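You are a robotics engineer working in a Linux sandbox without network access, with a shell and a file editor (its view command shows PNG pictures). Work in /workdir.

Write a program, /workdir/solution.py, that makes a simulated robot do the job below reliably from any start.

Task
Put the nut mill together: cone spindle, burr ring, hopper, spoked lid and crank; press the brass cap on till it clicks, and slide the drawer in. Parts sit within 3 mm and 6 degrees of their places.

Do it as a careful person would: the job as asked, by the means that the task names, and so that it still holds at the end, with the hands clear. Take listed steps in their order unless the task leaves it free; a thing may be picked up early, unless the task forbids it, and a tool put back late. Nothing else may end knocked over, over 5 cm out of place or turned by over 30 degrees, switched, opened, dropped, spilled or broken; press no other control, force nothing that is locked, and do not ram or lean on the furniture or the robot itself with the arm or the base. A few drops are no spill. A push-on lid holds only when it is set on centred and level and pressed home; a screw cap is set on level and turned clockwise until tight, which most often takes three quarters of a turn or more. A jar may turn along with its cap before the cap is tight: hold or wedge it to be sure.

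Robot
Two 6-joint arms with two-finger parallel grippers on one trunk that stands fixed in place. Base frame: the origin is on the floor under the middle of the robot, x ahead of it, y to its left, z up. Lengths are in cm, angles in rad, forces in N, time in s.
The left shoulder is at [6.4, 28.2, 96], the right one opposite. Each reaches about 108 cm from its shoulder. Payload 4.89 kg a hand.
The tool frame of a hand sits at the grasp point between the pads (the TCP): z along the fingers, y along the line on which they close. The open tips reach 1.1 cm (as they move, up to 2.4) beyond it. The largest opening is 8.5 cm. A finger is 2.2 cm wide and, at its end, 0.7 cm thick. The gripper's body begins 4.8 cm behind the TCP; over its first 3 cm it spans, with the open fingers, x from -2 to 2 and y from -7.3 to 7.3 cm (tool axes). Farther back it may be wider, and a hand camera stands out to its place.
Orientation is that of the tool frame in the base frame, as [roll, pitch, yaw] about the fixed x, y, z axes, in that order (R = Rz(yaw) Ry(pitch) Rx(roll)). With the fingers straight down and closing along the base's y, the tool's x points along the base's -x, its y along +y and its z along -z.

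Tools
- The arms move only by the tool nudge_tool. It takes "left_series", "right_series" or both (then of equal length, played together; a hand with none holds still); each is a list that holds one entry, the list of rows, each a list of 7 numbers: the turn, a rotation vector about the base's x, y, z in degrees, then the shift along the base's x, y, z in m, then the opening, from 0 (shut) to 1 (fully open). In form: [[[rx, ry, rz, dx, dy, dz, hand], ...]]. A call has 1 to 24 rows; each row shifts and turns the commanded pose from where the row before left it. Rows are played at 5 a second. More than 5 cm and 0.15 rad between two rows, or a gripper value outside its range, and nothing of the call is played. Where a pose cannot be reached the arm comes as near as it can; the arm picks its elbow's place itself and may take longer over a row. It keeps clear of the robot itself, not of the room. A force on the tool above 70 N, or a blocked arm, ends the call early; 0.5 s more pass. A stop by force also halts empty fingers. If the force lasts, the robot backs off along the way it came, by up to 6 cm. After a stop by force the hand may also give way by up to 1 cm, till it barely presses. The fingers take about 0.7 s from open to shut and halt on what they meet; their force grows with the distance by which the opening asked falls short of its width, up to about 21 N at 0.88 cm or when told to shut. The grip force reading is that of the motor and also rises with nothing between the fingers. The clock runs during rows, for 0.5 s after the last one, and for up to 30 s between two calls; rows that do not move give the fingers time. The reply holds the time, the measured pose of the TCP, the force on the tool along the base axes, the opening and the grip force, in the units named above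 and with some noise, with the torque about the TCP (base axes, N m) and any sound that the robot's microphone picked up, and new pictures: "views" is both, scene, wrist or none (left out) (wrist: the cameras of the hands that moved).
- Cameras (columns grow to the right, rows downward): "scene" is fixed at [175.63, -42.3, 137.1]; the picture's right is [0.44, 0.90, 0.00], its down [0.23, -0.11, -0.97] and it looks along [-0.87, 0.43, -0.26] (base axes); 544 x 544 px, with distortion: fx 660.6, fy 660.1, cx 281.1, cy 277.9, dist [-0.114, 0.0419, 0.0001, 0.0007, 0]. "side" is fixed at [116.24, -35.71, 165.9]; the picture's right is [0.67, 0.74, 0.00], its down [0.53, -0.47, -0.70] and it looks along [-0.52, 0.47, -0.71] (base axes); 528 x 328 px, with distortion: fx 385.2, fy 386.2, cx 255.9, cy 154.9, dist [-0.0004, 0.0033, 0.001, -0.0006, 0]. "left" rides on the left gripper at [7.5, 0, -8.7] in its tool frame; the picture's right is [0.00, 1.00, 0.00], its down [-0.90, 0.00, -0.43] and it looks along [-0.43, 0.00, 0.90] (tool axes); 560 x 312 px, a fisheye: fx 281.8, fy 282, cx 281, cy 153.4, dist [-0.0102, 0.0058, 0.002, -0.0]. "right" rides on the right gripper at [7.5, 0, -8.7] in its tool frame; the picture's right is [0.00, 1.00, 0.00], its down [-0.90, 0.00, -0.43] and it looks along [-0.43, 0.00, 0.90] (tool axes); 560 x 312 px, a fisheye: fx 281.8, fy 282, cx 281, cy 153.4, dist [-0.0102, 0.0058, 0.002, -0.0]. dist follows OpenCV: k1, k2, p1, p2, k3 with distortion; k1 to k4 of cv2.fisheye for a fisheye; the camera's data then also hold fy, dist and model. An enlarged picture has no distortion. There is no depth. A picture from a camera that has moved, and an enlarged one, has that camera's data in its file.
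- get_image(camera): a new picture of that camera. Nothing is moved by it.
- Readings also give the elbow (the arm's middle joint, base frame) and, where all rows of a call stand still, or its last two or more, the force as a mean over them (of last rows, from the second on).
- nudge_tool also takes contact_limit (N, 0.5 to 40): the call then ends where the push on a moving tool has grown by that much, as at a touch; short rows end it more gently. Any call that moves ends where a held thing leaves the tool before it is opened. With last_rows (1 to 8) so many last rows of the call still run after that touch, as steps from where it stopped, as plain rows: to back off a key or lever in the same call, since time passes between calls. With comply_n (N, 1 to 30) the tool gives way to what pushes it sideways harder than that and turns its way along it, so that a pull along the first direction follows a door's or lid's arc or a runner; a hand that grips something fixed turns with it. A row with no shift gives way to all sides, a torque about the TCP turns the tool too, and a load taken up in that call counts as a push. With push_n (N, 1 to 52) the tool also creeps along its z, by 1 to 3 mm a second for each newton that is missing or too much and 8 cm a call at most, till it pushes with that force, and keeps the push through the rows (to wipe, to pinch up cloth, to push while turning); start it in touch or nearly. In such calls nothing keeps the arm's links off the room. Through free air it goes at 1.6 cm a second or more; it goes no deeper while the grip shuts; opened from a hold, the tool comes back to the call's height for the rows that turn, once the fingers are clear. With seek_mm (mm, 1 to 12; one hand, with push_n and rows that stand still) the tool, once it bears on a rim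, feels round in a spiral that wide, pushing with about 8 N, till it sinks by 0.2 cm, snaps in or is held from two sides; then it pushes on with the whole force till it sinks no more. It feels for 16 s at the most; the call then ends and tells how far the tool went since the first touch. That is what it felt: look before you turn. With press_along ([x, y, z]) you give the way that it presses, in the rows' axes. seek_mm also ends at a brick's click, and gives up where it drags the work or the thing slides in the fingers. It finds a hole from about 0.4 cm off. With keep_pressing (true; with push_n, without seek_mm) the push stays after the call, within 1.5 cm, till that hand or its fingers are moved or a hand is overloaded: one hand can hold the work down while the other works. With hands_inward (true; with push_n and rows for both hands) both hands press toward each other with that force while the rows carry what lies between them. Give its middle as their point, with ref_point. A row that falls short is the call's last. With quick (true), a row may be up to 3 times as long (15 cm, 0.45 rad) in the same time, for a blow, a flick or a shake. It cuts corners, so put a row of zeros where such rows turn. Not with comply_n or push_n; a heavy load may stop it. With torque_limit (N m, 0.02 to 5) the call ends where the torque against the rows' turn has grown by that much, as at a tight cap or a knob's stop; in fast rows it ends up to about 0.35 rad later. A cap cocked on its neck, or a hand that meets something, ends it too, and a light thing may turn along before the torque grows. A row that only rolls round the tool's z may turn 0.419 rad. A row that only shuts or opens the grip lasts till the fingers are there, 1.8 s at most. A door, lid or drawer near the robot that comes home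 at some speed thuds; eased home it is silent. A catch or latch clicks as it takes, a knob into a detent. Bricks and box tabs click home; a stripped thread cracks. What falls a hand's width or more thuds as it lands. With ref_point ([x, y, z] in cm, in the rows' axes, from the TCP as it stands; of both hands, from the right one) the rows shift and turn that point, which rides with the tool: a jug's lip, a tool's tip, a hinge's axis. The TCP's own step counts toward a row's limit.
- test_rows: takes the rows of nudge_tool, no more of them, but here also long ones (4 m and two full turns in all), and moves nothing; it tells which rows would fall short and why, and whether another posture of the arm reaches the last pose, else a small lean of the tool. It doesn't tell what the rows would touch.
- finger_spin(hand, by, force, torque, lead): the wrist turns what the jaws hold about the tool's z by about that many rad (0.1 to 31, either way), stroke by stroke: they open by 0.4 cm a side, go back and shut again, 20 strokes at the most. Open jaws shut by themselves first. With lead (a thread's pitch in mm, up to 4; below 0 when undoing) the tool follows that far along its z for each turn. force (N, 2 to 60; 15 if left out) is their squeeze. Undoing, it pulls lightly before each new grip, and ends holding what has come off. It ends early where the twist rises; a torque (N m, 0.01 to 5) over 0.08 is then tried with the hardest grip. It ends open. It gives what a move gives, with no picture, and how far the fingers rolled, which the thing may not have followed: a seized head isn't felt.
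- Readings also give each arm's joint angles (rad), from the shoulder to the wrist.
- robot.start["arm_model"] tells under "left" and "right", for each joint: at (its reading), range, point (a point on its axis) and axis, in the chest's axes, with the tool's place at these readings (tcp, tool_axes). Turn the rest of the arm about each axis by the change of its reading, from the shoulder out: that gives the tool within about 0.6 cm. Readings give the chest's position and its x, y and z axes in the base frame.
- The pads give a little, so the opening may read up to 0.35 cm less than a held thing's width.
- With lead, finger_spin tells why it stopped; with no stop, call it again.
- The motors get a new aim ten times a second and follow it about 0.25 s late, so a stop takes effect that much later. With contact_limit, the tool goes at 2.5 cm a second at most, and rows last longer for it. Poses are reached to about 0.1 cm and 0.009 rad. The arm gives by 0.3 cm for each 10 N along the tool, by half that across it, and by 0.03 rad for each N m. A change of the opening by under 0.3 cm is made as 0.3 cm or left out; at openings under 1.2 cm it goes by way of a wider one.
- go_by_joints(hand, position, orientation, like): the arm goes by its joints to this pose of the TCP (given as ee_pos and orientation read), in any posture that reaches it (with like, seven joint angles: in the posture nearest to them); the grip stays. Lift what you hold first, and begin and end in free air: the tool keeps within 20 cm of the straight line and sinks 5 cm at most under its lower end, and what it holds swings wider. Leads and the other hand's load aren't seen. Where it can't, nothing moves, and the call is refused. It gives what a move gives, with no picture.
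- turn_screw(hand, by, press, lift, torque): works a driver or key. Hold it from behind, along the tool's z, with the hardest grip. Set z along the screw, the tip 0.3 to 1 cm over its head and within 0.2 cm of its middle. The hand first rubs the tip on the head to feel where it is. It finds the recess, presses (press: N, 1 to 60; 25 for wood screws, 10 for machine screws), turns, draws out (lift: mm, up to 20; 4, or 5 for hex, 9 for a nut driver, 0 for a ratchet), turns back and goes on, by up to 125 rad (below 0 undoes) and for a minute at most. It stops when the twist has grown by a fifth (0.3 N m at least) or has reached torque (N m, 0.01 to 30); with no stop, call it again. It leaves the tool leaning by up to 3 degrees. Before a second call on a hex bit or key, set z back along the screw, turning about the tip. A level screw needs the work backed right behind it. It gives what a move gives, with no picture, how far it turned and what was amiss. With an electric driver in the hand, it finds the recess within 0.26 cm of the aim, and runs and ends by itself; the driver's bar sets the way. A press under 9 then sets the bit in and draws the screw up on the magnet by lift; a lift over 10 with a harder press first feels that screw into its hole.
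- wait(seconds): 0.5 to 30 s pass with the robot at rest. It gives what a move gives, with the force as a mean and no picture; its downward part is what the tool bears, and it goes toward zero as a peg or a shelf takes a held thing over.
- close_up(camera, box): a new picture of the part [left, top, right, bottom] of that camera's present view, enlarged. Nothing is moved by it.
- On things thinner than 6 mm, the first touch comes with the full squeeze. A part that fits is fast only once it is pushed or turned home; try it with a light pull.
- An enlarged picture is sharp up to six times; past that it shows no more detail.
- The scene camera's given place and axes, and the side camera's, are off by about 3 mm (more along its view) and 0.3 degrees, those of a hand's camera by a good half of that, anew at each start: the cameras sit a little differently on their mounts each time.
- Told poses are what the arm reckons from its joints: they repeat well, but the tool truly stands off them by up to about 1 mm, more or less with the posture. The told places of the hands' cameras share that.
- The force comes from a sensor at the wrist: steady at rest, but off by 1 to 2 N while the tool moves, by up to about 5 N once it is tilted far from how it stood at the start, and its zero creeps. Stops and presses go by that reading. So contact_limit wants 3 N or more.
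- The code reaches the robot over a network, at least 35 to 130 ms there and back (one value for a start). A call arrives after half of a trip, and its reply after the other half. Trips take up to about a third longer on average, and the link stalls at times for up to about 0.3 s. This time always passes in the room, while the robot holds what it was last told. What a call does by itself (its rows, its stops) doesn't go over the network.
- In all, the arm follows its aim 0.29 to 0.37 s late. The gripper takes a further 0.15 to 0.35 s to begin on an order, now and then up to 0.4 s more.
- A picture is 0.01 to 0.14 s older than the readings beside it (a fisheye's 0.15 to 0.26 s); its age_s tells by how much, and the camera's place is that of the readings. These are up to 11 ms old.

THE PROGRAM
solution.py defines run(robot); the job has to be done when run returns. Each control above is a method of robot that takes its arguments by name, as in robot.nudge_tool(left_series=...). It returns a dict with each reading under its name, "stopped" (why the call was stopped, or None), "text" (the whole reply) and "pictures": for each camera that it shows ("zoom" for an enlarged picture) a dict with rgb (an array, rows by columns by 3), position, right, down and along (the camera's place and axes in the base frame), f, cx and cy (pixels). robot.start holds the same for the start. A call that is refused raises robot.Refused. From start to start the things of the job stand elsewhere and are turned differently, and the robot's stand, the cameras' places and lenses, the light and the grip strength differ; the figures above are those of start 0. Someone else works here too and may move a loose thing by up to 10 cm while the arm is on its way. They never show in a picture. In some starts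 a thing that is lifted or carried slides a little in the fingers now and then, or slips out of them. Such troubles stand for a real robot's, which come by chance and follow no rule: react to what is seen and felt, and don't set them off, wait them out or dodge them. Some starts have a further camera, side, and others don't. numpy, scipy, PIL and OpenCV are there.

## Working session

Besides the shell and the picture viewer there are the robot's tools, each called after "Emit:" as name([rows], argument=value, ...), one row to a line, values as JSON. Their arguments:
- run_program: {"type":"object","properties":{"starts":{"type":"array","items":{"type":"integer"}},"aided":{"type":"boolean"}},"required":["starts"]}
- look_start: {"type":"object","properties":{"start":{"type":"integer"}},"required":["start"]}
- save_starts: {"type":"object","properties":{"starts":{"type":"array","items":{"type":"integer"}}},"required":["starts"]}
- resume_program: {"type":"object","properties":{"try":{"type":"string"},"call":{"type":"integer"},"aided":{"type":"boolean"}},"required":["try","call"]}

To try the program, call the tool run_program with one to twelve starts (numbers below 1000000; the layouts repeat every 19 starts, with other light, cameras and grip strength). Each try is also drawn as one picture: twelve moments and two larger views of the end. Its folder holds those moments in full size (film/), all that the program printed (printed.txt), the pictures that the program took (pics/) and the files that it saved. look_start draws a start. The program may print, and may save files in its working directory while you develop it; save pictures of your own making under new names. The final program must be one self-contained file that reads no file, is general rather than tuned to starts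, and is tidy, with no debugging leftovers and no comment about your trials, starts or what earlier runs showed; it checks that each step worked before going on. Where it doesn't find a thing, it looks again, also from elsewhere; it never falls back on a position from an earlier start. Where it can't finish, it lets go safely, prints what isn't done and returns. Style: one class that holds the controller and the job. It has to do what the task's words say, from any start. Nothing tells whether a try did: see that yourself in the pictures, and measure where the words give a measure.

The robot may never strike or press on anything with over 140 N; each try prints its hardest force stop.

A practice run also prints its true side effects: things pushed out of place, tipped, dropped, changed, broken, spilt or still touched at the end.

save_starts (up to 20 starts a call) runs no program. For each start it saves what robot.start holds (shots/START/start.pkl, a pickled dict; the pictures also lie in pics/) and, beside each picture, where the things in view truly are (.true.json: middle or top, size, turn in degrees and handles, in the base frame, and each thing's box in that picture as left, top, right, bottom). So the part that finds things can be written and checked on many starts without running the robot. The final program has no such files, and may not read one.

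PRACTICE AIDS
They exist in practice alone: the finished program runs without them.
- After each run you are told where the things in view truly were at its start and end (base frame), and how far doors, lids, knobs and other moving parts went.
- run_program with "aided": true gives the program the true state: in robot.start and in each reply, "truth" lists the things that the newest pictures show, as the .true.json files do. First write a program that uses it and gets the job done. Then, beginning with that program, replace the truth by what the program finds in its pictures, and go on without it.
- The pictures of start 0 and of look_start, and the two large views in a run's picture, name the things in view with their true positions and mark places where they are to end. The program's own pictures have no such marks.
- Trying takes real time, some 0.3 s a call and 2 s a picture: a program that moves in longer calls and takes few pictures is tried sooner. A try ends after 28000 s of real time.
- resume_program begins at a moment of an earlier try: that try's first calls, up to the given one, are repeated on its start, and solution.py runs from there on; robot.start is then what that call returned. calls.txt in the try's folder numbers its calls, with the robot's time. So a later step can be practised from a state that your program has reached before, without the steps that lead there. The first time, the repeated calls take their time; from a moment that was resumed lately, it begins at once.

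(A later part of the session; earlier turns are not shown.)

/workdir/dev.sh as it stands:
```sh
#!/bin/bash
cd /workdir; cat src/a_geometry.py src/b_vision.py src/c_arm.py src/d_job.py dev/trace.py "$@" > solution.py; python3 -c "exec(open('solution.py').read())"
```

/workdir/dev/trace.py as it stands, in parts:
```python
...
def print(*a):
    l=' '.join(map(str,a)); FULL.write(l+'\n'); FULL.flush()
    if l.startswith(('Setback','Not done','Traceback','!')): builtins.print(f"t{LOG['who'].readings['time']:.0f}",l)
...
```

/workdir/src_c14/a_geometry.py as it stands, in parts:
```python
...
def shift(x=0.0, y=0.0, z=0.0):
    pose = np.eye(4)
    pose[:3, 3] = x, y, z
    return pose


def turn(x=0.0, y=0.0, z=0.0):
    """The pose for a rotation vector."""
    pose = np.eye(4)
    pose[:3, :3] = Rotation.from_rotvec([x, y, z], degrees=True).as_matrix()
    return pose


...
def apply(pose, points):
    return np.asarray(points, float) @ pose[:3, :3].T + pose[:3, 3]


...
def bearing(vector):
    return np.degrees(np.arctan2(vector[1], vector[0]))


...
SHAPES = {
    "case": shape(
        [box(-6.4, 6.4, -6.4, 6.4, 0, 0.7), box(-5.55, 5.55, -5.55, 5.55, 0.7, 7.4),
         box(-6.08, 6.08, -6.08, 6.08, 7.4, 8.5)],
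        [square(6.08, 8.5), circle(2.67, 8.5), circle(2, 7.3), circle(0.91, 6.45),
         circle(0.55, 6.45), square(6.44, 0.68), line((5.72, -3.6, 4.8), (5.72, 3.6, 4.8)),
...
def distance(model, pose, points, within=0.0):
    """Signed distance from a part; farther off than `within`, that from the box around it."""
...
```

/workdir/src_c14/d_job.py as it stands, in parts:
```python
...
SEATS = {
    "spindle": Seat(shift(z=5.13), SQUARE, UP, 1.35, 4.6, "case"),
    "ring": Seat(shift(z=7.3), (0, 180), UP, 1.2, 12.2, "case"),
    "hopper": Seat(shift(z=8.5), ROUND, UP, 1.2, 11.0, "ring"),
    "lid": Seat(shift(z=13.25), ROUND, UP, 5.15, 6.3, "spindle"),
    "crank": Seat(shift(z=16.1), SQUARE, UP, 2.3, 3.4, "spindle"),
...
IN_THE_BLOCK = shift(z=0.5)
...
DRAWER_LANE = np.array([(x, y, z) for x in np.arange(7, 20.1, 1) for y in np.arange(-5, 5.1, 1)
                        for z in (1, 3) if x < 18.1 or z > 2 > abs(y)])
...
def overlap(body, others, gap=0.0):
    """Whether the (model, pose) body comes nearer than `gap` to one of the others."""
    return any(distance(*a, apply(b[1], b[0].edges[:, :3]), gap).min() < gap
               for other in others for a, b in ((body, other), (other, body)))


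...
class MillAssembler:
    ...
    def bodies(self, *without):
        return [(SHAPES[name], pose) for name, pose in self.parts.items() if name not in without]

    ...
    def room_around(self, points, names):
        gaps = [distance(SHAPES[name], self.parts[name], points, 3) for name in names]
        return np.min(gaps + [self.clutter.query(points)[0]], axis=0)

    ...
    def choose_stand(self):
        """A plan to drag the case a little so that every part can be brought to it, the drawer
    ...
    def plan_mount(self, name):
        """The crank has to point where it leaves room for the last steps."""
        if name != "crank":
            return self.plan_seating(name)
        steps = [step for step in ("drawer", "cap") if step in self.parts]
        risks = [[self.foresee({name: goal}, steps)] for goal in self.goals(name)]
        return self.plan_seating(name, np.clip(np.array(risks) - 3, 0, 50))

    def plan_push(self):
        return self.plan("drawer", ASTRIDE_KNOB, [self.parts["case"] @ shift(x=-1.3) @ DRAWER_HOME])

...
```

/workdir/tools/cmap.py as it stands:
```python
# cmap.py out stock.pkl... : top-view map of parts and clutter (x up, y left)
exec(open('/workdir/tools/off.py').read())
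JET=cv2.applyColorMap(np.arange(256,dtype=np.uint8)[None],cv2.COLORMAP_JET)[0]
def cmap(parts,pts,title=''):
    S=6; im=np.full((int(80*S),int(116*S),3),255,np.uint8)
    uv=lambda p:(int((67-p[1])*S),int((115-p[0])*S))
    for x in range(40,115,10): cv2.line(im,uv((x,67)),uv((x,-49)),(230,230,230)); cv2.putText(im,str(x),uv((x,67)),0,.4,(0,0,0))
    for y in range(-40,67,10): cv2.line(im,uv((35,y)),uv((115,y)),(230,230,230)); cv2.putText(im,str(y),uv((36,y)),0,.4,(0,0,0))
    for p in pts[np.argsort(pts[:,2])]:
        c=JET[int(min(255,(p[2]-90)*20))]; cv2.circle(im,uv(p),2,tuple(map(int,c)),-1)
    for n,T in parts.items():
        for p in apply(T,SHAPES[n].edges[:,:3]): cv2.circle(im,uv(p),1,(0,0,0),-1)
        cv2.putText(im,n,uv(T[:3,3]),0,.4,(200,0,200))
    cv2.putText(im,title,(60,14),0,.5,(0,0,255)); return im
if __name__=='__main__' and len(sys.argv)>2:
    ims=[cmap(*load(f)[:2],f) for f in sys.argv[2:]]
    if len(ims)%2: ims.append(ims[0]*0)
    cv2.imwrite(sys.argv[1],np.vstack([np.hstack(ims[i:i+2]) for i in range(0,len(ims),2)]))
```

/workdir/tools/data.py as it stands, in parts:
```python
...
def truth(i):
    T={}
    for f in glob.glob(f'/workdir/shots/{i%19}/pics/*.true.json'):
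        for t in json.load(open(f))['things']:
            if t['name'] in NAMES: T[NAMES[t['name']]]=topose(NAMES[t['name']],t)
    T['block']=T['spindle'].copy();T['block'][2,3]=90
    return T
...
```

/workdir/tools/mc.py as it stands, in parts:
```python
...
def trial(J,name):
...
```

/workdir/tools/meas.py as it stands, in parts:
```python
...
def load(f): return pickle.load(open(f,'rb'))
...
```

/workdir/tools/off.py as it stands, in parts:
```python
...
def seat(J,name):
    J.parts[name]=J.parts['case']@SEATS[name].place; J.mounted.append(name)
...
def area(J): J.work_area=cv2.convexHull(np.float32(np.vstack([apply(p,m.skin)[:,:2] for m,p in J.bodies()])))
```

```bash
cd /workdir; sed -n 580,858p src/d_job.py
```

```text
        for slide in slides:
            if found.support < 0.95:
                slid = fit(model, slide @ pose, [view], spread, frame, others)
                found = slid if slid.support > found.support + 0.04 else found
        if found.support < 0.7 and name not in self.mounted:
            wider = fit(model, pose, [view], 3 * np.array(spread), frame, others)
            found = wider if wider.support > max(found.support + 0.08, 0.7) else found
        if found.support < 0.55:
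            self.disturbed.add(name)
            raise Setback(f"the {name} is not where it was")
        if name == "ring":  # One lug's far edge fits the other edge of the model's nearly as well.
            found = fit(model, found.pose, [view], (0.02, 0.02, 0.02, 0, 0, 18), None, others)
        return found.pose

    def shift_mill(self, motion):
        self.parts.update({part: motion @ self.parts[part] for part in ("case", *self.mounted)})

    def sight_mill(self, name, view, spread, frame=None):
        """Measures a part of the mill. The rest of it is taken to be off by as much."""
        pose = self.measure(name, view, spread, frame)
        motion = pose @ inverse(self.parts[name])
        if name != "case":
            point = (pose if frame is None else frame)[:3, 3]
            motion = shift(*apply(motion, point) - point)
        self.shift_mill(motion)
        self.parts[name] = pose

    def sight_case(self):
        view = self.view_of("case")
        self.sight_mill("case", view, (0.25, 0.25, 0.1, 0, 0, 1.5))
        return view

    def find_front(self):
        """The case looks the same both ways round from above; its label tells the front."""
        eyes = [(x, y, z) for x in (-16, 16) for y in (-5, 0, 5) for z in (24, 28)]
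        if not self.vantage(apply(self.parts["case"], eyes), apply(self.parts["case"], (0, 0, 6))):
            raise Setback("the front of the case is not to be seen")
        view = self.sight_case()
        self.parts["case"] = max((self.parts["case"] @ turn(z=yaw) for yaw in (0, 180)),
                                 key=lambda pose: paint_likeness(SHAPES["case"], pose, [view]))

    # ------------------------------------------------------------ handling

    def plan(self, name, grip, goals, way_in=lambda tool: [tool], later=0.0):
        """The hand, the hold and the goal with the least risk, both here and at the goal.
        Ways that were tried before are liked less.
        way_in: gives the poses that lead to one of the tool. later: a cost for each goal."""
        pose, others = self.parts[name], self.bodies(name)
        shut = hand_balls(grip.width + 0.4)
        both = np.vstack([shut, hand_balls(grip.opening)])
        all_holds, liking = holds_on(grip, pose)

        def worst(hand, ways, balls, bodies, shunned=0):
            risks = self.risk(hand, np.concatenate(ways), balls, bodies, shunned=shunned)
            return risks.reshape(len(ways), -1).max(axis=1)

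        options = [(np.inf, Plan(self.hand, grip, np.eye(4), goals[0], np.inf))]
        for hand in SIDE:
            downs = [raised(tool, 0, 2, 4.5, 7) for tool in pose @ all_holds]
            here = worst(hand, downs, both, [*others, (SHAPES[name], pose)], len(others)) + liking
            holds, here = all_holds[np.isfinite(here)], here[np.isfinite(here)]
            if not len(holds):
                continue
            ends = np.concatenate([goal @ holds for goal in goals])
            _, first, same = np.unique(np.round(ends * 50), True, True, axis=0)
            there = worst(hand, [way_in(tool) for tool in ends[first]], shut, others)
            there += worst(hand, [way_out(tool) for tool in ends[first]], both, others)
            cost = there[same].reshape(len(goals), -1) + here + later
            swing = winding(hand, ends).reshape(cost.shape) - winding(hand, pose @ holds)
            way = (ends.reshape(*cost.shape, 4, 4) - pose @ holds) @ [0, 0, -20, 1]
            effort = cost + np.abs(swing) / 150 + np.linalg.norm(way[..., :2], axis=2) / 40
            for heading in self.tried.get((name, hand), []):
                effort += 2 * np.exp(-((winding(hand, pose @ holds) - heading) / 40) ** 2)
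            i, j = np.unravel_index(effort.argmin(), cost.shape)
            options.append((effort[i, j], Plan(hand, grip, holds[j], goals[i], cost[i, j])))
        return min(options, key=lambda option: option[0])[1]

    def reach(self, name, plan):
        """Looks closely at the part and comes down around it. On the mill, it may be tipped."""
        if np.isinf(plan.cost):
            raise Setback(f"no hand can take the {name} to its place")
        self.use(plan.hand)
        heading = winding(plan.hand, self.parts[name] @ plan.hold[None])[0]
        self.tried.setdefault((name, plan.hand), []).append(heading)
        self.set_fingers(plan.grip.opening)
        self.travel(shift(z=7) @ self.parts[name] @ plan.hold)
        tipped = (0.15, 2, 2) if name in self.mounted else (0.05, 0, 0)
        self.parts[name] = self.measure(name, self.view_of(name), (0.3, 0.3, *tipped, 3))
        for height in (3, 1.5, 0):
            self.ease(shift(z=height) @ self.parts[name] @ plan.hold)
        self.parts[name] = self.measure(name, self.view_of(name), (0.1, 0.1, *tipped, 1))
        self.ease(self.parts[name] @ plan.hold)

    def grasp(self, name, plan):
        self.reach(name, plan)
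        self.grip = plan.grip
        self.set_fingers(0.0)
        if abs(self.finger_gap() - self.grip.width) > min(0.5, 0.7 * self.grip.width):
            self.set_fingers(self.grip.opening)
            raise Setback(f"the fingers missed the {name}")
        self.disturbed.add(name)
        self.held, self.taken_from, self.taken_by = name, self.parts[name], self.tool()
        self.in_hand = inverse(self.taken_by) @ self.taken_from

    def pick_up(self, name, plan):
        """A part that is on the spindle is drawn off it."""
        self.grasp(name, plan)
        x, y, z = (inverse(self.parts["case"] @ SEATS[name].place) @ self.taken_from)[:3, 3]
        on_mill = np.hypot(x, y) < 6 and name != "drawer"
        self.move(shift(z=max(SEATS[name].clear - z, 3) if on_mill else 3) @ self.aim, 0.8)

    def measure_load(self):
        """The part may have sunk or swung in the fingers. If it has, it is looked at again."""
        name, bite = self.held, self.tool() @ shift(z=tip_reach(self.finger_gap()) - 0.8)
        slides = [shift(z=-sunk) for sunk in (0.7, 1.5)]
        slides += [shift(z=-0.3) @ bite @ turn(y=swung) @ inverse(bite)
                   for swung in (10, -10, 20, -20, 30, -30)]
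        for _ in range(3):
            self.parts[name] = before = self.tool() @ self.in_hand
            pose = self.measure(name, self.view_of(name), (0.2, 0.12, 0.2, 1, 3, 1.5), bite, slides)
            self.in_hand = inverse(self.tool()) @ pose
            if np.linalg.norm(turn_between(before, pose)) < 4:
                break

    def let_go(self):
        name, self.held = self.held, None
        self.parts[name] = self.tool() @ self.in_hand
        self.set_fingers(self.grip.opening)
        self.withdraw()

    def withdraw(self):
        for tool in way_out(self.aim)[2:]:
            self.ease(tool)

    def insert(self, goal, out, slack=0.35):
        """Eases the load to the goal, against the direction `out`. Where it catches, it is drawn
        back, measured again and tried a little to one side. Returns whether it got there."""
        across = unit(np.cross(out, (0.1, 1, 0)))
        offsets = [radius * apply(turn(*out * angle), across)
                   for radius in (0.09, 0.18) for angle in (0, 120, 240, 60, 180, 300)]
        for offset in [0 * out, 0 * out, *offsets]:
            tool = shift(*offset) @ goal @ inverse(self.in_hand)
            self.move(shift(*out * ((self.aim - tool)[:3, 3] @ out)) @ tool, 0.2)
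            self.feel(shift(*out * -0.25) @ tool)
            if (self.tool() - tool)[:3, 3] @ out < slack:
                return True
            self.move(shift(*out * 0.4) @ self.aim, 0.2)
            self.measure_load()
        return False

    def put_down(self, goal):
        """Brings the load over the goal, and lowers it until it stands on something."""
        self.travel(shift(z=3) @ goal @ inverse(self.in_hand))
        with self.noting_setbacks():
            self.measure_load()
        if self.held:
            self.move(shift(z=2.5) @ goal @ inverse(self.in_hand), 0.5)
            self.feel(shift(z=-7) @ goal @ inverse(self.in_hand), 0.15)
            self.let_go()

    def put_back(self):
        """A load that has swung too far for the hand to follow is set down as it hangs."""
        goal, balls = self.taken_from, hand_balls(self.finger_gap())
        tools = raised(goal @ inverse(self.in_hand), 0.5, 3)
        if self.risk(self.hand, tools, balls, self.bodies(self.held)).max() > 3 * RISK_ALLOWED:
            goal = self.fallen(self.held, shift(z=10) @ self.taken_by @ self.in_hand)
        self.put_down(goal)

    def crowding(self, name, poses):
        """For each pose of the part: 0 if it has room all round, 1 if it touches something."""
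        points = np.array([apply(pose, SHAPES[name].skin) for pose in poses])
        room = self.room_around(points, set(self.parts) - {name}).min(axis=1)
        return np.maximum(1 - room / 2.5, 0)

    def times_put(self, name, places, within):
        """How often the part was taken to near each of the places already."""
        before = np.reshape(self.put_at.get(name, []), (-1, 1, 3))
        return (np.linalg.norm((places - before)[..., :2], axis=2) < within).sum(axis=0)

    def free_spots(self, name):
        """A few free places near the part, each with a cost for how hard it is to go on from it."""
        places = self.parts["case"][:3, 3] + np.vstack([compass(r, 20) for r in (13, 17, 22, 28)])
        costs = self.hazard(name, places)
        costs += np.linalg.norm(places - self.parts[name][:3, 3], axis=1) / 40
        costs += 2 * self.times_put(name, places, 9)
        seated, spots = turn(z=bearing(self.goals(name)[0][:3, 0])), []
        for _ in range(12):
            place, cost = places[costs.argmin()], costs.min()
            costs[np.linalg.norm(places - place, axis=1) < 5.5] = np.inf
            spot = shift(*place[:2], COUNTER)
            with self.supposing({name: spot @ seated}):
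                spots.append((spot, cost + np.clip(self.plan_seating(name).cost - 4, 0, 10)))
        return sorted(spots, key=lambda spot: spot[1])[:5]

    def awkwardness(self, name, poses):
        """For poses in which a part lies the same way up, how hard it is to take it from there
        so that it can be turned upright."""
        grip = LYING_SPINDLE if name == "spindle" else turning_grips(name, poses[0])[0]
        holds, liking = holds_on(grip, poses[0])
        from_above = (poses[0] @ holds)[:, 2, 2] < -0.5
        tools = np.concatenate([pose @ holds[from_above] for pose in poses])
        balls, others = hand_balls(grip.opening), self.bodies(name)
        risks = np.min([self.risk(hand, tools, balls, others) for hand in SIDE], axis=0)
        return np.minimum((risks.reshape(len(poses), -1) + 2 * liking[from_above]).min(axis=1), 15)

    def relay_goals(self, name, spots):
        """Poses on the spots, and what each will cost later: upright, or else on its side, from
        where the part can be turned upright next, or else as it lies."""
        model, pose = SHAPES[name], self.parts[name]
        seats = np.array([bearing(goal[:3, 0]) for goal in self.goals(name)])
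        ways = [(turn(), 0)] if name != "spindle" else []
        if lean(pose) > 30:
            rolls = range(0, 360, 180 if name == "ring" else 60) if lean(pose) > 135 else [0]
            sides = product(ON_ITS_SIDE.get(name, []), rolls)
            ways += [(side @ turn(z=roll), 5) for side, roll in sides]
            ways.append((turn(z=-bearing(pose[:3, 2])) @ pose, 4 if lean(pose) < 135 else 25))
        goals, later = [], []
        for turned, cost in ways:
            options = list(product(spots, ROUND[::2] if cost else ROUND))
            poses = [spot @ laid(model, turn(z=yaw) @ turned) for (spot, _), yaw in options]
            costs = cost + np.array([here - spots[0][1] for (_, here), _ in options])
            if cost:
                costs += self.awkwardness(name, poses)
            else:
                costs += [np.abs(wrap(yaw - seats)).min() / 45 for _, yaw in options]
            goals += poses
            later += list(costs + 20 * self.crowding(name, poses) ** 2)
        return goals, np.c_[later]

    def plan_relay(self, name):
        """A plan to set a part down on a free spot."""
        model, pose, spots = SHAPES[name], self.parts[name], self.free_spots(name)
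        goals, later = self.relay_goals(name, spots)
        plans = [self.plan(name, grip, goals, later=later) for grip in turning_grips(name, pose)]
        if name == "cap" and min(plan.cost for plan in plans) > 2 * RISK_ALLOWED:
            level = inverse(pose) @ shift(*apply(pose, middle_of(model)))
            goals = [spot @ turn(z=yaw) @ laid(model, pose)
                     for spot, _ in spots for yaw in ROUND[::3]]
            plans += [self.plan(name, FROM_ANY_SIDE._replace(frame=level @ turn(*by)), goals)
                      for by in [(0, 0, 0), *compass(20, 45)]]
        return min(plans, key=lambda plan: plan.cost)

    def relay(self, name, plan):
        """Sets a part down somewhere else and checks how it lies there."""
        self.put_at.setdefault(name, []).append(plan.goal[:3, 3])
        self.pick_up(name, plan)
        with self.noting_setbacks():
            self.measure_load()
        self.put_down(plan.goal)
        found = self.examine(name, self.parts.get(name, plan.goal))
        if found.support < SURELY_THERE:
            raise Setback(f"the {name} did not stay where it was put")
        self.parts[name] = found.pose

    # ------------------------------------------------------------ the steps

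    def next_part(self):
        return next((name for name in SEATS if name not in self.mounted), None)

    @contextmanager
    def supposing(self, changed):
        """Lets the parts stand as `changed` says for a while, to plan ahead."""
        real, self.parts = self.parts, self.parts | changed
        try:
            yield
        finally:
            self.parts = real

    def foresee(self, changed, steps):
        """The highest risk of the steps if the parts stood as `changed` says. A step that is too
        risky is moved to the front of the list, to be tried first next time."""
        case, cost = changed.get("case", self.parts["case"]), 0.0
        for name in steps:
            earlier = list(SEATS)[len(self.mounted):list(SEATS).index(name)]
            with self.supposing({part: case @ SEATS[part].place for part in earlier} | changed):
                if "crank" in earlier and "crank" not in changed:
                    del self.parts["crank"]
                cost = max(cost, self.plan_mount(name).cost)
                if name == "drawer":
```

```bash
cd /workdir; cat tools/all.py; cat tools/mc.py; cat tools/ed.py; ls tools dev runs | head -120
```

```text
# everything for offline work: exec this
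exec(open('/workdir/tools/cmap.py').read().split("if __name__")[0])
def unpack(vs): return [View(dict(rgb=cv2.imdecode(v['jpg'],1),f=v['focal'],cx=v['centre'][0],cy=v['centre'][1]),v['camera'],v['balls']) for v in vs]
def views_of(f): return unpack(load(f))
# mc.py seed n [parts...]: random fallen poses -> does make_ready converge?
exec(open('/workdir/tools/all.py').read())
ST=load('/workdir/tools/stands.pkl')
def show(J,n,p):
    T=J.parts[n]@p.hold; G=p.goal@p.hold
    return f"{p.hand[0]} tilt {np.degrees(np.arcsin(T[2,0]*.99999)):.0f}->{np.degrees(np.arcsin(G[2,0])):.0f} c {p.cost:.1f} ->lean {lean(p.goal):.0f}"
def scene(L,name,rng,wi=None):
    J=job(L); J.parts=dict(ST[L][0]); J.clutter=cKDTree(ST[L][1]); J.work_area=ST[L][2]
    for n in list(SEATS)[:list(SEATS).index(name)]:
        if n=='crank': J.parts[n]=J.plan_mount(n).goal; J.mounted.append(n)
        else: seat(J,n)
    a,b=J.parts[name][:3,3].copy(),J.parts['case'][:3,3]; R=rests(name); m=SHAPES[name]
    wi=rng.integers(len(R)) if wi is None else wi
    while True:
        p=a+(b-a)*rng.uniform(0,0.9)+rng.normal(0,4,3)
        T=shift(p[0],p[1],90)@turn(z=rng.uniform(0,360))@R[wi][0]
        if J.room_around(apply(T,m.skin),set(J.parts)-{name}).min()>0.1 and not overlap((m,T),J.bodies(name)) and cv2.pointPolygonTest(J.work_area,(p[0],p[1]),True)>-3: break
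    J.parts[name]=T; return J
def trial(J,name):
    log=[]
    def relay(n,p):
        log.append("relay "+(n+" " if n!=name else "")+show(J,n,p)); J.put_at.setdefault(n,[]).append(p.goal[:3,3])
        if np.isinf(p.cost): raise Setback('inf')
        J.parts[n]=p.goal; log.append(p.cost)
    J.relay=relay
    def shove(n,p):
        log.append('SHOVE '+show(J,n,p)+str((p.goal-J.parts[n])[:2,3]))
        if np.isinf(p.cost): raise Setback('inf')
        J.parts[n]=shift(*(p.goal-J.parts[n])[:3,3]*6/7)@J.parts[n]; log.append(p.cost)
    J.shove=shove
    try: J.make_ready(name); p=J.plan_mount(name); log.append('mount '+show(J,name,p)); log.append(p.cost)
    except Setback as e: log.append(str(e)); log.append(np.inf)
    return max(x for x in log if not isinstance(x,str)),[x for x in log if isinstance(x,str)]
if __name__=='__main__' and len(sys.argv)>2:
    for k in ([int(x) for x in sys.argv[1].split(',')] if ',' in sys.argv[1] else range(int(sys.argv[1]),int(sys.argv[1])+int(sys.argv[2]))):
        rng=np.random.default_rng(k); names=sys.argv[3:] or list(SEATS); name=names[k%len(names)]; L=int(rng.integers(19))
        J=scene(L,name,rng); T=J.parts[name]; t=time.time()
        gap=J.room_around(apply(T,SHAPES[name].skin),set(J.parts)-{name}).min()
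        c,log=trial(J,name)
        print('BAD' if np.isinf(c) else 'hi ' if c>14 else 'ok ',k,L,name,'lean %.0f gap %.1f'%(lean(T),gap),' | '.join(log),'%.0fs'%(time.time()-t))
def sub(path, old, new):
    s=open(path).read(); assert s.count(old)==1,(path,s.count(old),old[:60]); open(path,'w').write(s.replace(old,new))
def cut(path, start, end, new):
    s=open(path).read(); assert s.count(start)==1,(path,s.count(start),start); i=s.index(start); j=s.index(end,i) if end else len(s); open(path,'w').write(s[:i]+new+s[j:])
A,B,C,D=['/workdir/src/%s.py'%n for n in ('a_geometry','b_vision','c_arm','d_job')]
dev:
base.py
drop.py
e1.py
e2.py
e3.py
e4.py
e5.py
rough.py
trace.py
x1.py

runs:
002_start4
003_start13
004_start13
006_start13
007_start10
007_start3
007_start6
007_start8
008_start13
009_start13
010_start13
010_start32
011_start32
011_start51
012_start32
013_start32
014_start32
015_start0
015_start1
015_start6
015_start8
016_start0
016_start1
016_start6
016_start8
017_start16
017_start2
017_start3
017_start7
018_start16
018_start2
018_start5
018_start7
019_start2
020_start7
021_start0
021_start1
021_start16
021_start5
021_start6
021_start8
022_start16
022_start23
022_start28
022_start29
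022_start30
022_start31
023_start22
023_start32
023_start33
023_start34
023_start36
023_start37
024_start16
024_start32
024_start33
024_start36
025_start16
025_start32
025_start33
025_start36
026_start16
026_start32
026_start36
027_start100
027_start101
027_start102
027_start103
027_start104
027_start105
027_start106
027_start107
027_start108
027_start109
028_start100
028_start103
028_start110
028_start111
028_start112
028_start113
029_start101
029_start102
029_start105
029_start107
029_start109
029_start114
029_start115
029_start116
029_start117
030_start101
030_start105
030_start118
030_start119
030_start120
030_start121
030_start122
030_start123
030_start124
031_start0
031_start103
031_start105
031_start116
031_start123
031_start124
032_start105
033_start105
033_start125
```

```bash
cd /workdir; cat tools/cmap.py | head -60; cat tools/off.py | head -50; python3 - <<'E'
import pickle
exec(open('/workdir/tools/all.py').read())
ST=load('/workdir/tools/stands.pkl')
print(type(ST), len(ST), list(ST)[:20] if isinstance(ST,dict) else '')
L=0
print({k:np.round(v[:3,3],1) for k,v in ST[L][0].items()}, ST[L][1].shape)
E
```

```text
# cmap.py out stock.pkl... : top-view map of parts and clutter (x up, y left)
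exec(open('/workdir/tools/off.py').read())
JET=cv2.applyColorMap(np.arange(256,dtype=np.uint8)[None],cv2.COLORMAP_JET)[0]
def cmap(parts,pts,title=''):
    S=6; im=np.full((int(80*S),int(116*S),3),255,np.uint8)
    uv=lambda p:(int((67-p[1])*S),int((115-p[0])*S))
    for x in range(40,115,10): cv2.line(im,uv((x,67)),uv((x,-49)),(230,230,230)); cv2.putText(im,str(x),uv((x,67)),0,.4,(0,0,0))
    for y in range(-40,67,10): cv2.line(im,uv((35,y)),uv((115,y)),(230,230,230)); cv2.putText(im,str(y),uv((36,y)),0,.4,(0,0,0))
    for p in pts[np.argsort(pts[:,2])]:
        c=JET[int(min(255,(p[2]-90)*20))]; cv2.circle(im,uv(p),2,tuple(map(int,c)),-1)
    for n,T in parts.items():
        for p in apply(T,SHAPES[n].edges[:,:3]): cv2.circle(im,uv(p),1,(0,0,0),-1)
        cv2.putText(im,n,uv(T[:3,3]),0,.4,(200,0,200))
    cv2.putText(im,title,(60,14),0,.5,(0,0,255)); return im
if __name__=='__main__' and len(sys.argv)>2:
    ims=[cmap(*load(f)[:2],f) for f in sys.argv[2:]]
    if len(ims)%2: ims.append(ims[0]*0)
    cv2.imwrite(sys.argv[1],np.vstack([np.hstack(ims[i:i+2]) for i in range(0,len(ims),2)]))
# offline harness: MillAssembler with a dummy robot
exec(open('/workdir/tools/lib.py').read())
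exec(open('/workdir/src/d_job.py').read())
class Dummy:
    def __init__(s,i): s.start=load(f'/workdir/shots/{i%19}/start.pkl')
def job(i,stock=None):
    J=MillAssembler(Dummy(i)); J.parts=truth(i)
    if stock:
        p,c,e=load(stock)[:3]; J.parts=p; J.clutter=cKDTree(c)
    return J
def seat(J,name):
    J.parts[name]=J.parts['case']@SEATS[name].place; J.mounted.append(name)
def desc(p): return f"{p[:3,3]} yaw {bearing(p[:3,0]):.1f} lean {lean(p):.1f}"
def area(J): J.work_area=cv2.convexHull(np.float32(np.vstack([apply(p,m.skin)[:,:2] for m,p in J.bodies()])))
<class 'dict'> 19 [2, 3, 16, 5, 7, 0, 1, 6, 8, 4, 9, 10, 11, 12, 13, 14, 15, 17, 18]
{'case': array([77.6, 12.3, 90. ]), 'hopper': array([71.9, -3. , 90. ]), 'lid': array([ 70.4, -16.4,  90. ]), 'drawer': array([72.8, 48.8, 90. ]), 'crank': array([72.5, 25.6, 90. ]), 'block': array([80.8, 29.6, 90. ]), 'ring': array([ 85.5, -11.2,  90. ]), 'cap': array([91.3, 15.5, 90. ]), 'spindle': array([80.8, 29.6, 90.5])} (5434, 3)
```

```bash
cd /workdir; cat > tools/synth.py <<'E'
# synth.py seed n : synthetic layouts -> does the planner get through?
exec(open('/workdir/tools/mc.py').read().split("if __name__")[0])
TR={L:truth(L) for L in range(19)}
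def synth(k):
    rng=np.random.default_rng(k)
    while True:
        L=int(rng.integers(19)); J=job(L); J.clutter=cKDTree(ST[L][1])
        c=TR[L]['case'][:3,3]+[*rng.uniform(-4,4,2),0]
        if not (59<c[0]<89 and -7<c[1]<21): continue
        yaw=180+rng.uniform(-45,45) if rng.random()<.6 else rng.uniform(0,360)
        J.parts={'case':shift(*c)@turn(z=yaw)}
        if J.clutter.query(apply(J.parts['case'],SHAPES['case'].skin))[0].min()<2: continue
        allp=np.array([p[:2,3] for p in TR[L].values()])
        lo,hi=allp.min(0)-3,allp.max(0)+3
        ok=True
        for n in ['block','hopper','lid','ring','crank','drawer','cap']:
            for _ in range(200):
                M=int(rng.integers(19)); p=c+(TR[M][n]-TR[M]['case'])[:3,3]+[*rng.normal(0,3,2),0]; p[2]=90
                if not ((p[:2]>lo).all() and (p[:2]<hi).all() and 55<p[0]<96): continue
                T=shift(*p)@turn(z=rng.uniform(0,360))
                sk=apply(T,SHAPES[n].skin)
                if J.clutter.query(sk)[0].min()<1.8: continue
                if min(distance(*b,sk,4).min() for b in J.bodies())<2.6 or overlap((SHAPES[n],T),J.bodies(),2.6): continue
                J.parts[n]=T; break
            else: ok=False; break
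        if ok:
            J.parts['spindle']=J.parts['block']@IN_THE_BLOCK; area(J); return L,J
def whole(J):
    out=[]; worst=0
    for _ in range(3):
        p=J.choose_stand()
        if p is None: break
        out.append('drag %.1f'%p.cost); worst=max(worst,p.cost); J.parts['case']=p.goal
    for n in SEATS:
        c,log=trial(J,n); worst=max(worst,c)
        out.append('%s %.1f%s'%(n,c,'(%d)'%(len(log)-1) if len(log)>1 else ''))
        if np.isinf(c): out.append(str(log)); break
        if n=='crank': J.parts[n]=J.plan_mount(n).goal; J.mounted.append(n)
        else: seat(J,n)
    else:
        c=J.plan_push().cost; out.append('push %.1f'%c); worst=max(worst,c)
        lane=J.room_around(apply(J.parts['case'],DRAWER_LANE),{'block'}).min(); out.append('lane %.1f'%lane)
    return worst,out
if __name__=='__main__' and len(sys.argv)>2:
    for k in ([int(x) for x in sys.argv[1].split(',')] if ',' in sys.argv[1] else range(int(sys.argv[1]),int(sys.argv[1])+int(sys.argv[2]))):
        L,J=synth(k); t=time.time(); c0=J.parts['case']; w,out=whole(J)
        print('BAD' if np.isinf(w) else 'hi ' if w>10 else 'ok ',k,L,'case %.0f %.0f yaw %.0f'%(*c0[:2,3],bearing(c0[:3,0])),' '.join(out),'%.0fs'%(time.time()-t),flush=True)
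E
export OMP_NUM_THREADS=1; (timeout 540 python3 -u tools/synth.py 0 100 > /tmp/s0.txt 2>&1 &) ; timeout 540 python3 -u tools/synth.py 1000 100 > /tmp/s1.txt 2>&1; cat /tmp/s0.txt /tmp/s1.txt | cut -c1-220
```

```text
ok  0 16 case 86 14 yaw -152 spindle 0.8 ring 2.4 hopper 2.5 lid 1.2 crank 2.4 cap 2.8 drawer 1.2 push 0.7 lane 12.4 19s
ok  1 7 case 77 12 yaw -165 spindle 0.8 ring 2.8 hopper 2.5 lid 1.2 crank 2.5 cap 2.7 drawer 1.2 push 0.7 lane 19.6 29s
ok  2 15 case 63 -0 yaw -171 spindle 0.8 ring 4.7 hopper 2.5 lid 1.2 crank 2.5 cap 2.7 drawer 1.2 push 0.7 lane 13.6 51s
ok  3 15 case 63 -0 yaw 143 spindle 0.8 ring 2.0 hopper 2.5 lid 1.2 crank 2.5 cap 2.7 drawer 3.0 push 0.7 lane 6.9 40s
ok  4 13 case 64 9 yaw -170 spindle 0.8 ring 2.0 hopper 2.5 lid 1.2 crank 2.5 cap 3.0 drawer 1.7 push 0.7 lane 13.8 32s
ok  5 15 case 64 -4 yaw 139 spindle 0.8 ring 2.0 hopper 2.5 lid 1.2 crank 2.4 cap 2.7 drawer 2.0 push 0.7 lane 6.8 43s
ok  6 8 case 74 -5 yaw -136 spindle 0.8 ring 2.0 hopper 2.5 lid 1.2 crank 2.5 cap 2.7 drawer 1.2 push 0.7 lane 13.8 31s
ok  7 4 case 70 6 yaw -105 spindle 0.8 ring 2.0 hopper 2.5 lid 1.2 crank 2.7 cap 2.7 drawer 1.9 push 0.7 lane 12.8 29s
ok  8 1 case 84 13 yaw 155 spindle 0.8 ring 2.0 hopper 2.5 lid 1.2 crank 2.5 cap 2.7 drawer 1.8 push 0.7 lane 5.8 19s
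ok  9 8 case 74 -3 yaw -102 spindle 0.8 ring 2.0 hopper 2.5 lid 1.2 crank 2.4 cap 2.7 drawer 1.2 push 0.7 lane 8.8 28s
ok  10 14 case 69 -4 yaw -179 spindle 0.8 ring 2.0 hopper 2.5 lid 1.2 crank 2.5 cap 2.7 drawer 1.2 push 0.7 lane 15.2 24s
ok  11 2 case 76 9 yaw 148 spindle 0.8 ring 2.1 hopper 2.5 lid 1.2 crank 2.5 cap 2.7 drawer 1.3 push 0.7 lane 9.0 22s
ok  12 15 case 65 -4 yaw 160 spindle 0.8 ring 2.0 hopper 2.5 lid 1.2 crank 2.5 cap 2.7 drawer 1.7 push 0.7 lane 10.0 36s
ok  13 14 case 75 -3 yaw -152 spindle 0.8 ring 2.0 hopper 2.5 lid 1.2 crank 2.5 cap 2.7 drawer 1.2 push 0.7 lane 14.3 23s
ok  14 2 case 75 10 yaw -129 spindle 0.8 ring 2.0 hopper 2.5 lid 1.2 crank 2.5 cap 2.7 drawer 1.2 push 0.7 lane 17.1 15s
ok  15 13 case 61 6 yaw 176 spindle 0.8 ring 2.2 hopper 2.5 lid 1.2 crank 3.0 cap 2.7 drawer 1.9 push 0.7 lane 18.0 24s
ok  16 10 case 63 15 yaw 16 drag 0.9 spindle 0.8 ring 2.0 hopper 2.5 lid 1.2 crank 2.5 cap 2.7 drawer 1.8 push 1.2 lane 3.5 43s
ok  1000 3 case 79 20 yaw -177 spindle 0.8 ring 2.0 hopper 2.5 lid 1.2 crank 2.4 cap 2.7 drawer 2.0 push 0.7 lane 9.0 25s
ok  1001 17 case 74 15 yaw 27 drag 0.9 spindle 0.8 ring 2.0 hopper 2.5 lid 1.2 crank 4.1 cap 2.7 drawer 4.7 push 2.8 lane 3.0 43s
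ok  1002 11 case 59 -1 yaw 165 spindle 0.8 ring 2.0 hopper 2.5 lid 1.2 crank 2.5 cap 2.7 drawer 1.9 push 0.7 lane 12.9 34s
ok  1003 5 case 67 6 yaw -89 drag 0.9 spindle 0.8 ring 2.0 hopper 2.5 lid 1.2 crank 2.5 cap 2.7 drawer 2.8 push 0.7 lane 9.4 30s
ok  1004 13 case 61 2 yaw -169 spindle 0.8 ring 2.1 hopper 2.5 lid 1.2 crank 2.5 cap 3.1 drawer 1.2 push 0.7 lane 16.7 43s
ok  1005 6 case 82 8 yaw 60 drag 1.3 spindle 0.8 ring 2.7 hopper 2.5 lid 1.2 crank 3.0 cap 2.7 drawer 1.2 push 0.7 lane 2.1 31s
ok  1006 9 case 65 0 yaw -153 spindle 0.8 ring 2.0 hopper 2.5 lid 1.2 crank 2.4 cap 2.7 drawer 1.2 push 0.7 lane 15.5 38s
ok  1007 1 case 83 15 yaw -172 spindle 0.8 ring 2.0 hopper 2.5 lid 1.2 crank 2.5 cap 2.7 drawer 1.2 push 0.7 lane 15.2 20s
ok  1008 6 case 85 2 yaw -6 drag 5.1 spindle 0.8 ring 2.0 hopper 2.8 lid 1.2 crank 4.8 cap 2.7 drawer 4.5 push 0.7 lane 11.1 31s
ok  1009 15 case 68 -6 yaw 152 spindle 0.8 ring 2.0 hopper 2.5 lid 1.2 crank 2.5 cap 2.8 drawer 1.3 push 0.7 lane 9.7 52s
ok  1010 3 case 79 19 yaw -145 spindle 0.8 ring 2.0 hopper 2.5 lid 1.2 crank 2.4 cap 2.7 drawer 1.2 push 0.7 lane 15.6 22s
ok  1011 5 case 70 4 yaw 144 spindle 0.8 ring 2.0 hopper 2.5 lid 1.2 crank 2.5 cap 2.7 drawer 1.4 push 0.7 lane 9.5 32s
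ok  1012 2 case 78 6 yaw -167 spindle 0.8 ring 2.0 hopper 2.5 lid 1.2 crank 2.9 cap 2.7 drawer 3.3 push 0.7 lane 13.8 21s
ok  1013 2 case 73 9 yaw -161 drag 0.9 spindle 0.8 ring 2.0 hopper 2.5 lid 1.2 crank 2.5 cap 2.7 drawer 1.2 push 0.7 lane 23.8 25s
ok  1014 11 case 61 0 yaw -176 spindle 0.8 ring 2.1 hopper 2.5 lid 1.2 crank 2.5 cap 2.7 drawer 1.2 push 0.7 lane 17.7 24s
ok  1015 10 case 68 13 yaw 138 spindle 0.8 ring 2.0 hopper 2.5 lid 1.2 crank 2.5 cap 2.7 drawer 1.2 push 0.7 lane 7.3 21s
ok  1016 4 case 74 11 yaw -162 spindle 0.8 ring 2.0 hopper 2.5 lid 1.2 crank 2.6 cap 2.7 drawer 3.1 push 0.7 lane 11.0 20s
```

```bash
cd /workdir; pkill -f synth.py; ./dev.sh; rm -f log.txt; df -h /workdir | tail -1; du -sh runs
```

```text
/dev/vda        252G   18G   64G  23% /
17G	runs
```

Emit:
run_program(starts=[169,170,171,172,173,174,175,176,177])

```text
start 169: the program ran to its end; ended at 563 s after 284 calls; force stops 0; side effects: none; picture: runs/044_start169/film.png
truly, at the start (base frame, cm): nut mill case middle [77.9, 17.6, 94.2], turned 170.0 degrees; cone spindle middle [83.4, 31.5, 97.1], turned -86.0 degrees; burr ring middle [80.0, -10.5, 91.2], turned 169.0 degrees; hopper middle [74.5, 2.0, 92.7], turned -91.0 degrees; spoked lid middle [60.6, -6.6, 91.3], turned -46.0 degrees; crank middle [77.1, 44.5, 92.0], turned 152.0 degrees; mill drawer middle [62.2, 27.0, 92.2], turned 176.0 degrees; brass cap middle [64.9, 45.0, 90.9], turned -56.0 degrees
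truly, at the end (base frame, cm): nut mill case middle [75.5, 17.9, 94.2], turned -171.0 degrees; cone spindle middle [75.5, 17.9, 101.7], turned -81.0 degrees; burr ring middle [75.4, 17.8, 98.5], turned -171.0 degrees; hopper middle [75.5, 17.9, 101.2], turned -83.0 degrees; spoked lid middle [75.5, 17.9, 104.6], turned -47.0 degrees; crank middle [71.3, 17.2, 107.8], turned -171.0 degrees; mill drawer middle [75.2, 20.4, 93.2], turned -171.0 degrees; brass cap middle [75.4, 17.9, 108.3], turned -62.0 degrees
truly, parts that move: kitchen scale tare button slides from 0 (shut) to 2 (open) mm: -0 at the start, -0 to -0 on the way, -0 at the end

start 170: the program ran to its end; ended at 696 s after 330 calls; force stops 0; side effects: none; picture: runs/044_start170/film.png
truly, at the start (base frame, cm): nut mill case middle [68.3, -3.3, 94.2], turned -68.0 degrees; cone spindle middle [68.0, 17.3, 97.1], turned -73.0 degrees; burr ring middle [53.7, -6.3, 91.2], turned -29.0 degrees; hopper middle [72.2, -26.2, 92.7], turned -148.0 degrees; spoked lid middle [57.1, -27.4, 91.3], turned 28.0 degrees; crank middle [63.2, 26.9, 92.0], turned -7.0 degrees; mill drawer middle [55.3, 14.9, 92.2], turned -17.0 degrees; brass cap middle [78.7, 10.8, 90.9], turned -95.0 degrees
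truly, at the end (base frame, cm): nut mill case middle [68.3, -3.3, 94.2], turned -68.0 degrees; cone spindle middle [68.4, -3.3, 101.7], turned -66.0 degrees; burr ring middle [68.3, -3.3, 98.5], turned -68.0 degrees; hopper middle [68.3, -3.3, 101.2], turned -158.0 degrees; spoked lid middle [68.4, -3.3, 104.6], turned 8.0 degrees; crank middle [72.3, -1.6, 107.8], turned 23.0 degrees; mill drawer middle [65.9, -4.2, 93.2], turned -68.0 degrees; brass cap middle [68.5, -3.2, 108.3], turned -101.0 degrees
truly, parts that move: hanging ring turns from -80 (shut) to 80 (open) degrees: -0 at the start, -0 to -0 on the way, -0 at the end; kitchen scale tare button slides from 0 (shut) to 2 (open) mm: -0 at the start, -0 to -0 on the way, -0 at the end
t358 Setback: the crank is not where it was.

start 171: the program ran to its end; ended at 594 s after 292 calls; force stops 0; side effects: none; picture: runs/044_start171/film.png
truly, at the start (base frame, cm): nut mill case middle [77.4, 12.2, 94.2], turned 154.0 degrees; cone spindle middle [80.7, 29.7, 97.1], turned -103.0 degrees; burr ring middle [85.3, -11.2, 91.2], turned 180.0 degrees; hopper middle [71.7, -3.0, 92.7], turned -90.0 degrees; spoked lid middle [70.2, -16.5, 91.3], turned 57.0 degrees; crank middle [71.1, 29.6, 92.0], turned 109.0 degrees; mill drawer middle [74.5, 49.8, 92.2], turned 117.0 degrees; brass cap middle [91.2, 15.6, 90.9], turned 156.0 degrees; spindle block middle [80.7, 29.7, 90.9], turned -103.0 degrees
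truly, at the end (base frame, cm): nut mill case middle [77.4, 12.2, 94.2], turned -146.0 degrees; cone spindle middle [77.4, 12.2, 101.7], turned -148.0 degrees; burr ring middle [77.4, 12.2, 98.5], turned -146.0 degrees; hopper middle [77.4, 12.2, 101.2], turned -87.0 degrees; spoked lid middle [77.4, 12.2, 104.6], turned 61.0 degrees; crank middle [73.8, 10.0, 107.8], turned -148.0 degrees; mill drawer middle [75.9, 14.3, 93.2], turned -146.0 degrees; brass cap middle [77.3, 12.2, 108.3], turned 162.0 degrees
truly, parts that move: kitchen scale tare button slides from 0 (shut) to 2 (open) mm: -0 at the start, -0 to -0 on the way, -0 at the end

start 172: the program ran to its end; ended at 688 s after 335 calls; force stops 0; side effects: none; picture: runs/044_start172/film.png
truly, at the start (base frame, cm): nut mill case middle [80.0, 14.3, 94.2], turned -84.0 degrees; cone spindle middle [82.6, 30.9, 97.1], turned -104.0 degrees; burr ring middle [66.4, 19.2, 91.2], turned 50.0 degrees; hopper middle [79.7, -3.1, 92.7], turned 77.0 degrees; spoked lid middle [73.0, -18.2, 91.3], turned -28.0 degrees; crank middle [68.5, 33.0, 92.0], turned 77.0 degrees; mill drawer middle [75.3, 51.5, 92.2], turned 61.0 degrees; brass cap middle [76.5, 37.8, 90.9], turned -138.0 degrees; spindle block middle [82.6, 30.9, 90.9], turned -104.0 degrees
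truly, at the end (base frame, cm): nut mill case middle [80.0, 14.3, 94.2], turned -84.0 degrees; cone spindle middle [80.0, 14.3, 101.7], turned -84.0 degrees; burr ring middle [80.0, 14.4, 98.5], turned 96.0 degrees; hopper middle [80.0, 14.3, 101.2], turned 86.0 degrees; spoked lid middle [80.0, 14.3, 104.6], turned -17.0 degrees; crank middle [79.5, 18.5, 107.8], turned 96.0 degrees; mill drawer middle [77.5, 14.0, 93.2], turned -84.0 degrees; brass cap middle [80.0, 14.4, 108.3], turned -130.0 degrees
truly, parts that move: kitchen scale tare button slides from 0 (shut) to 2 (open) mm: -0 at the start, -0 to -0 on the way, -0 at the end
t226 Setback: the hopper is not where it was.

start 173: the program ran to its end; ended at 551 s after 274 calls; force stops 0; side effects: none; picture: runs/044_start173/film.png
truly, at the start (base frame, cm): nut mill case middle [76.1, 8.0, 94.2], turned -74.0 degrees; cone spindle middle [84.2, 21.7, 97.1], turned -89.0 degrees; burr ring middle [63.0, -1.8, 91.2], turned -87.0 degrees; hopper middle [83.9, -9.5, 92.7], turned -81.0 degrees; spoked lid middle [69.1, -23.5, 91.3], turned 138.0 degrees; crank middle [91.4, 29.1, 92.0], turned 180.0 degrees; mill drawer middle [70.9, 27.0, 92.2], turned -87.0 degrees; brass cap middle [93.4, 18.1, 90.9], turned 118.0 degrees
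truly, at the end (base frame, cm): nut mill case middle [76.1, 8.0, 94.2], turned -74.0 degrees; cone spindle middle [76.1, 8.0, 101.7], turned -74.0 degrees; burr ring middle [76.2, 7.9, 98.5], turned -74.0 degrees; hopper middle [76.1, 8.0, 101.2], turned -84.0 degrees; spoked lid middle [76.1, 8.0, 104.6], turned 135.0 degrees; crank middle [74.9, 12.0, 107.8], turned 106.0 degrees; mill drawer middle [73.7, 7.2, 93.2], turned -74.0 degrees; brass cap middle [76.1, 8.1, 108.3], turned 120.0 degrees
truly, parts that move: kitchen scale tare button slides from 0 (shut) to 2 (open) mm: -0 at the start, -0 to -0 on the way, -0 at the end

start 174: the program ran to its end; ended at 550 s after 281 calls; force stops 0; side effects: none; picture: runs/044_start174/film.png
truly, at the start (base frame, cm): nut mill case middle [78.4, 19.8, 94.2], turned 173.0 degrees; cone spindle middle [78.6, 33.4, 97.1], turned -107.0 degrees; burr ring middle [67.1, 35.1, 91.2], turned 63.0 degrees; hopper middle [80.0, 3.7, 92.7], turned -61.0 degrees; spoked lid middle [78.0, -12.5, 91.3], turned 2.0 degrees; crank middle [98.3, 33.2, 92.0], turned -68.0 degrees; mill drawer middle [71.0, 46.8, 92.2], turned 86.0 degrees; brass cap middle [62.8, 9.5, 90.9], turned -71.0 degrees; spindle block middle [78.6, 33.4, 90.9], turned -107.0 degrees
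truly, at the end (base frame, cm): nut mill case middle [75.9, 19.9, 94.2], turned -137.0 degrees; cone spindle middle [75.9, 19.9, 101.7], turned -146.0 degrees; burr ring middle [75.9, 19.8, 98.5], turned 43.0 degrees; hopper middle [75.9, 19.9, 101.2], turned -66.0 degrees; spoked lid middle [75.9, 19.9, 104.6], turned 2.0 degrees; crank middle [72.4, 17.5, 107.8], turned -145.0 degrees; mill drawer middle [74.3, 21.8, 93.2], turned -137.0 degrees; brass cap middle [75.8, 19.8, 108.3], turned -65.0 degrees
truly, parts that move: kitchen scale tare button slides from 0 (shut) to 2 (open) mm: -0 at the start, -0 to -0 on the way, -0 at the end

start 175: the program ran to its end; ended at 709 s after 332 calls; force stops 0; side effects: none; picture: runs/044_start175/film.png
truly, at the start (base frame, cm): nut mill case middle [73.7, 7.1, 94.2], turned -82.0 degrees; cone spindle middle [75.3, 24.3, 97.1], turned -113.0 degrees; burr ring middle [60.0, 1.7, 91.2], turned -17.0 degrees; hopper middle [76.3, -11.4, 92.7], turned 35.0 degrees; spoked lid middle [60.7, -10.8, 91.3], turned 77.0 degrees; crank middle [64.9, 43.4, 92.0], turned -77.0 degrees; mill drawer middle [61.1, 24.2, 92.2], turned -172.0 degrees; brass cap middle [86.6, 15.1, 90.9], turned 16.0 degrees
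truly, at the end (base frame, cm): nut mill case middle [73.7, 7.1, 94.2], turned -82.0 degrees; cone spindle middle [73.7, 7.1, 101.7], turned -82.0 degrees; burr ring middle [73.7, 7.1, 98.5], turned -83.0 degrees; hopper middle [73.7, 7.1, 101.2], turned 44.0 degrees; spoked lid middle [73.7, 7.1, 104.6], turned 90.0 degrees; crank middle [74.3, 3.0, 107.8], turned -82.0 degrees; mill drawer middle [71.2, 6.7, 93.2], turned -82.0 degrees; brass cap middle [73.8, 7.1, 108.3], turned 30.0 degrees
truly, parts that move: kitchen scale tare button slides from 0 (shut) to 2 (open) mm: -0 at the start, -0 to -0 on the way, -0 at the end
t242 Setback: the hopper is not where it was.

start 176: the program ran to its end; ended at 803 s after 367 calls; force stops 0; side effects: none; picture: runs/044_start176/film.png
truly, at the start (base frame, cm): nut mill case middle [69.3, 6.2, 94.2], turned -98.0 degrees; cone spindle middle [75.8, 24.8, 97.1], turned -116.0 degrees; burr ring middle [55.6, -4.4, 91.2], turned -62.0 degrees; hopper middle [74.0, -8.4, 92.7], turned -94.0 degrees; spoked lid middle [59.1, -18.2, 91.3], turned -79.0 degrees; crank middle [64.0, 37.6, 92.0], turned -125.0 degrees; mill drawer middle [61.7, 24.8, 92.2], turned 103.0 degrees; brass cap middle [59.0, 9.1, 90.9], turned -111.0 degrees; teaspoon middle [83.5, -17.0, 90.7], turned -82.0 degrees
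truly, at the end (base frame, cm): nut mill case middle [69.3, 6.2, 94.2], turned -98.0 degrees; cone spindle middle [69.3, 6.2, 101.7], turned -97.0 degrees; burr ring middle [69.2, 6.2, 98.5], turned -98.0 degrees; hopper middle [69.2, 6.3, 101.2], turned -88.0 degrees; spoked lid middle [64.6, -12.9, 91.3], turned -90.0 degrees; crank middle [64.0, 37.6, 92.0], turned -125.0 degrees; mill drawer middle [61.7, 24.8, 92.2], turned 103.0 degrees; brass cap middle [59.0, 9.1, 90.9], turned -111.0 degrees
truly, parts that move: hanging ring turns from -80 (shut) to 80 (open) degrees: -0 at the start, -0 to -0 on the way, -0 at the end; kitchen scale tare button slides from 0 (shut) to 2 (open) mm: -0 at the start, -0 to -0 on the way, -0 at the end
t199 !SLIP ring at [ 63.68  -5.63 100.77] yaw 5.2 lean 0.2 case [69.25  6.1 ] heard 
t199 Setback: the ring slipped out of the fingers.
t427 !SLIP hopper at [74.   -8.48 93.03] yaw 0.2 lean 0.3 case [69.34  6.15] heard 
t427 Setback: the hopper slipped out of the fingers.
t638 !SLIP lid at [ 62.46 -11.32 100.47] yaw 67.4 lean 0.3 case [69.33  6.21] heard 
t638 Setback: the lid slipped out of the fingers.
t796 !SLIP lid at [ 67.19 -11.47 101.46] yaw 67.5 lean 0.3 case [69.33  6.19] heard 
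t796 Setback: the lid slipped out of the fingers.
t803 Not done: mounting the lid, mounting the crank, mounting the cap, mounting the drawer, shutting the drawer

start 177: the program ran to its end; ended at 667 s after 330 calls; force stops 0; side effects: none; picture: runs/044_start177/film.png
truly, at the start (base frame, cm): nut mill case middle [82.5, 4.7, 94.2], turned -89.0 degrees; cone spindle middle [83.7, 23.7, 97.1], turned -76.0 degrees; burr ring middle [70.3, -4.0, 91.2], turned 49.0 degrees; hopper middle [87.9, -16.2, 92.7], turned 84.0 degrees; spoked lid middle [73.5, -19.3, 91.3], turned -147.0 degrees; crank middle [78.3, 41.3, 92.0], turned -93.0 degrees; mill drawer middle [70.9, 24.3, 92.2], turned 23.0 degrees; brass cap middle [93.0, 6.9, 90.9], turned 21.0 degrees
truly, at the end (base frame, cm): nut mill case middle [80.6, -5.0, 94.2], turned -94.0 degrees; cone spindle middle [80.6, -5.0, 101.7], turned -98.0 degrees; burr ring middle [80.6, -5.0, 98.5], turned 85.0 degrees; hopper middle [80.6, -5.0, 101.2], turned 91.0 degrees; spoked lid middle [80.6, -5.0, 104.6], turned -145.0 degrees; crank middle [79.9, -9.2, 107.8], turned -98.0 degrees; mill drawer middle [78.0, -4.8, 93.2], turned -94.0 degrees; brass cap middle [80.5, -5.1, 108.3], turned 13.0 degrees
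truly, parts that move: kitchen scale tare button slides from 0 (shut) to 2 (open) mm: -0 at the start, -0 to -0 on the way, -0 at the end
t160 Setback: the case is not where it was.
```

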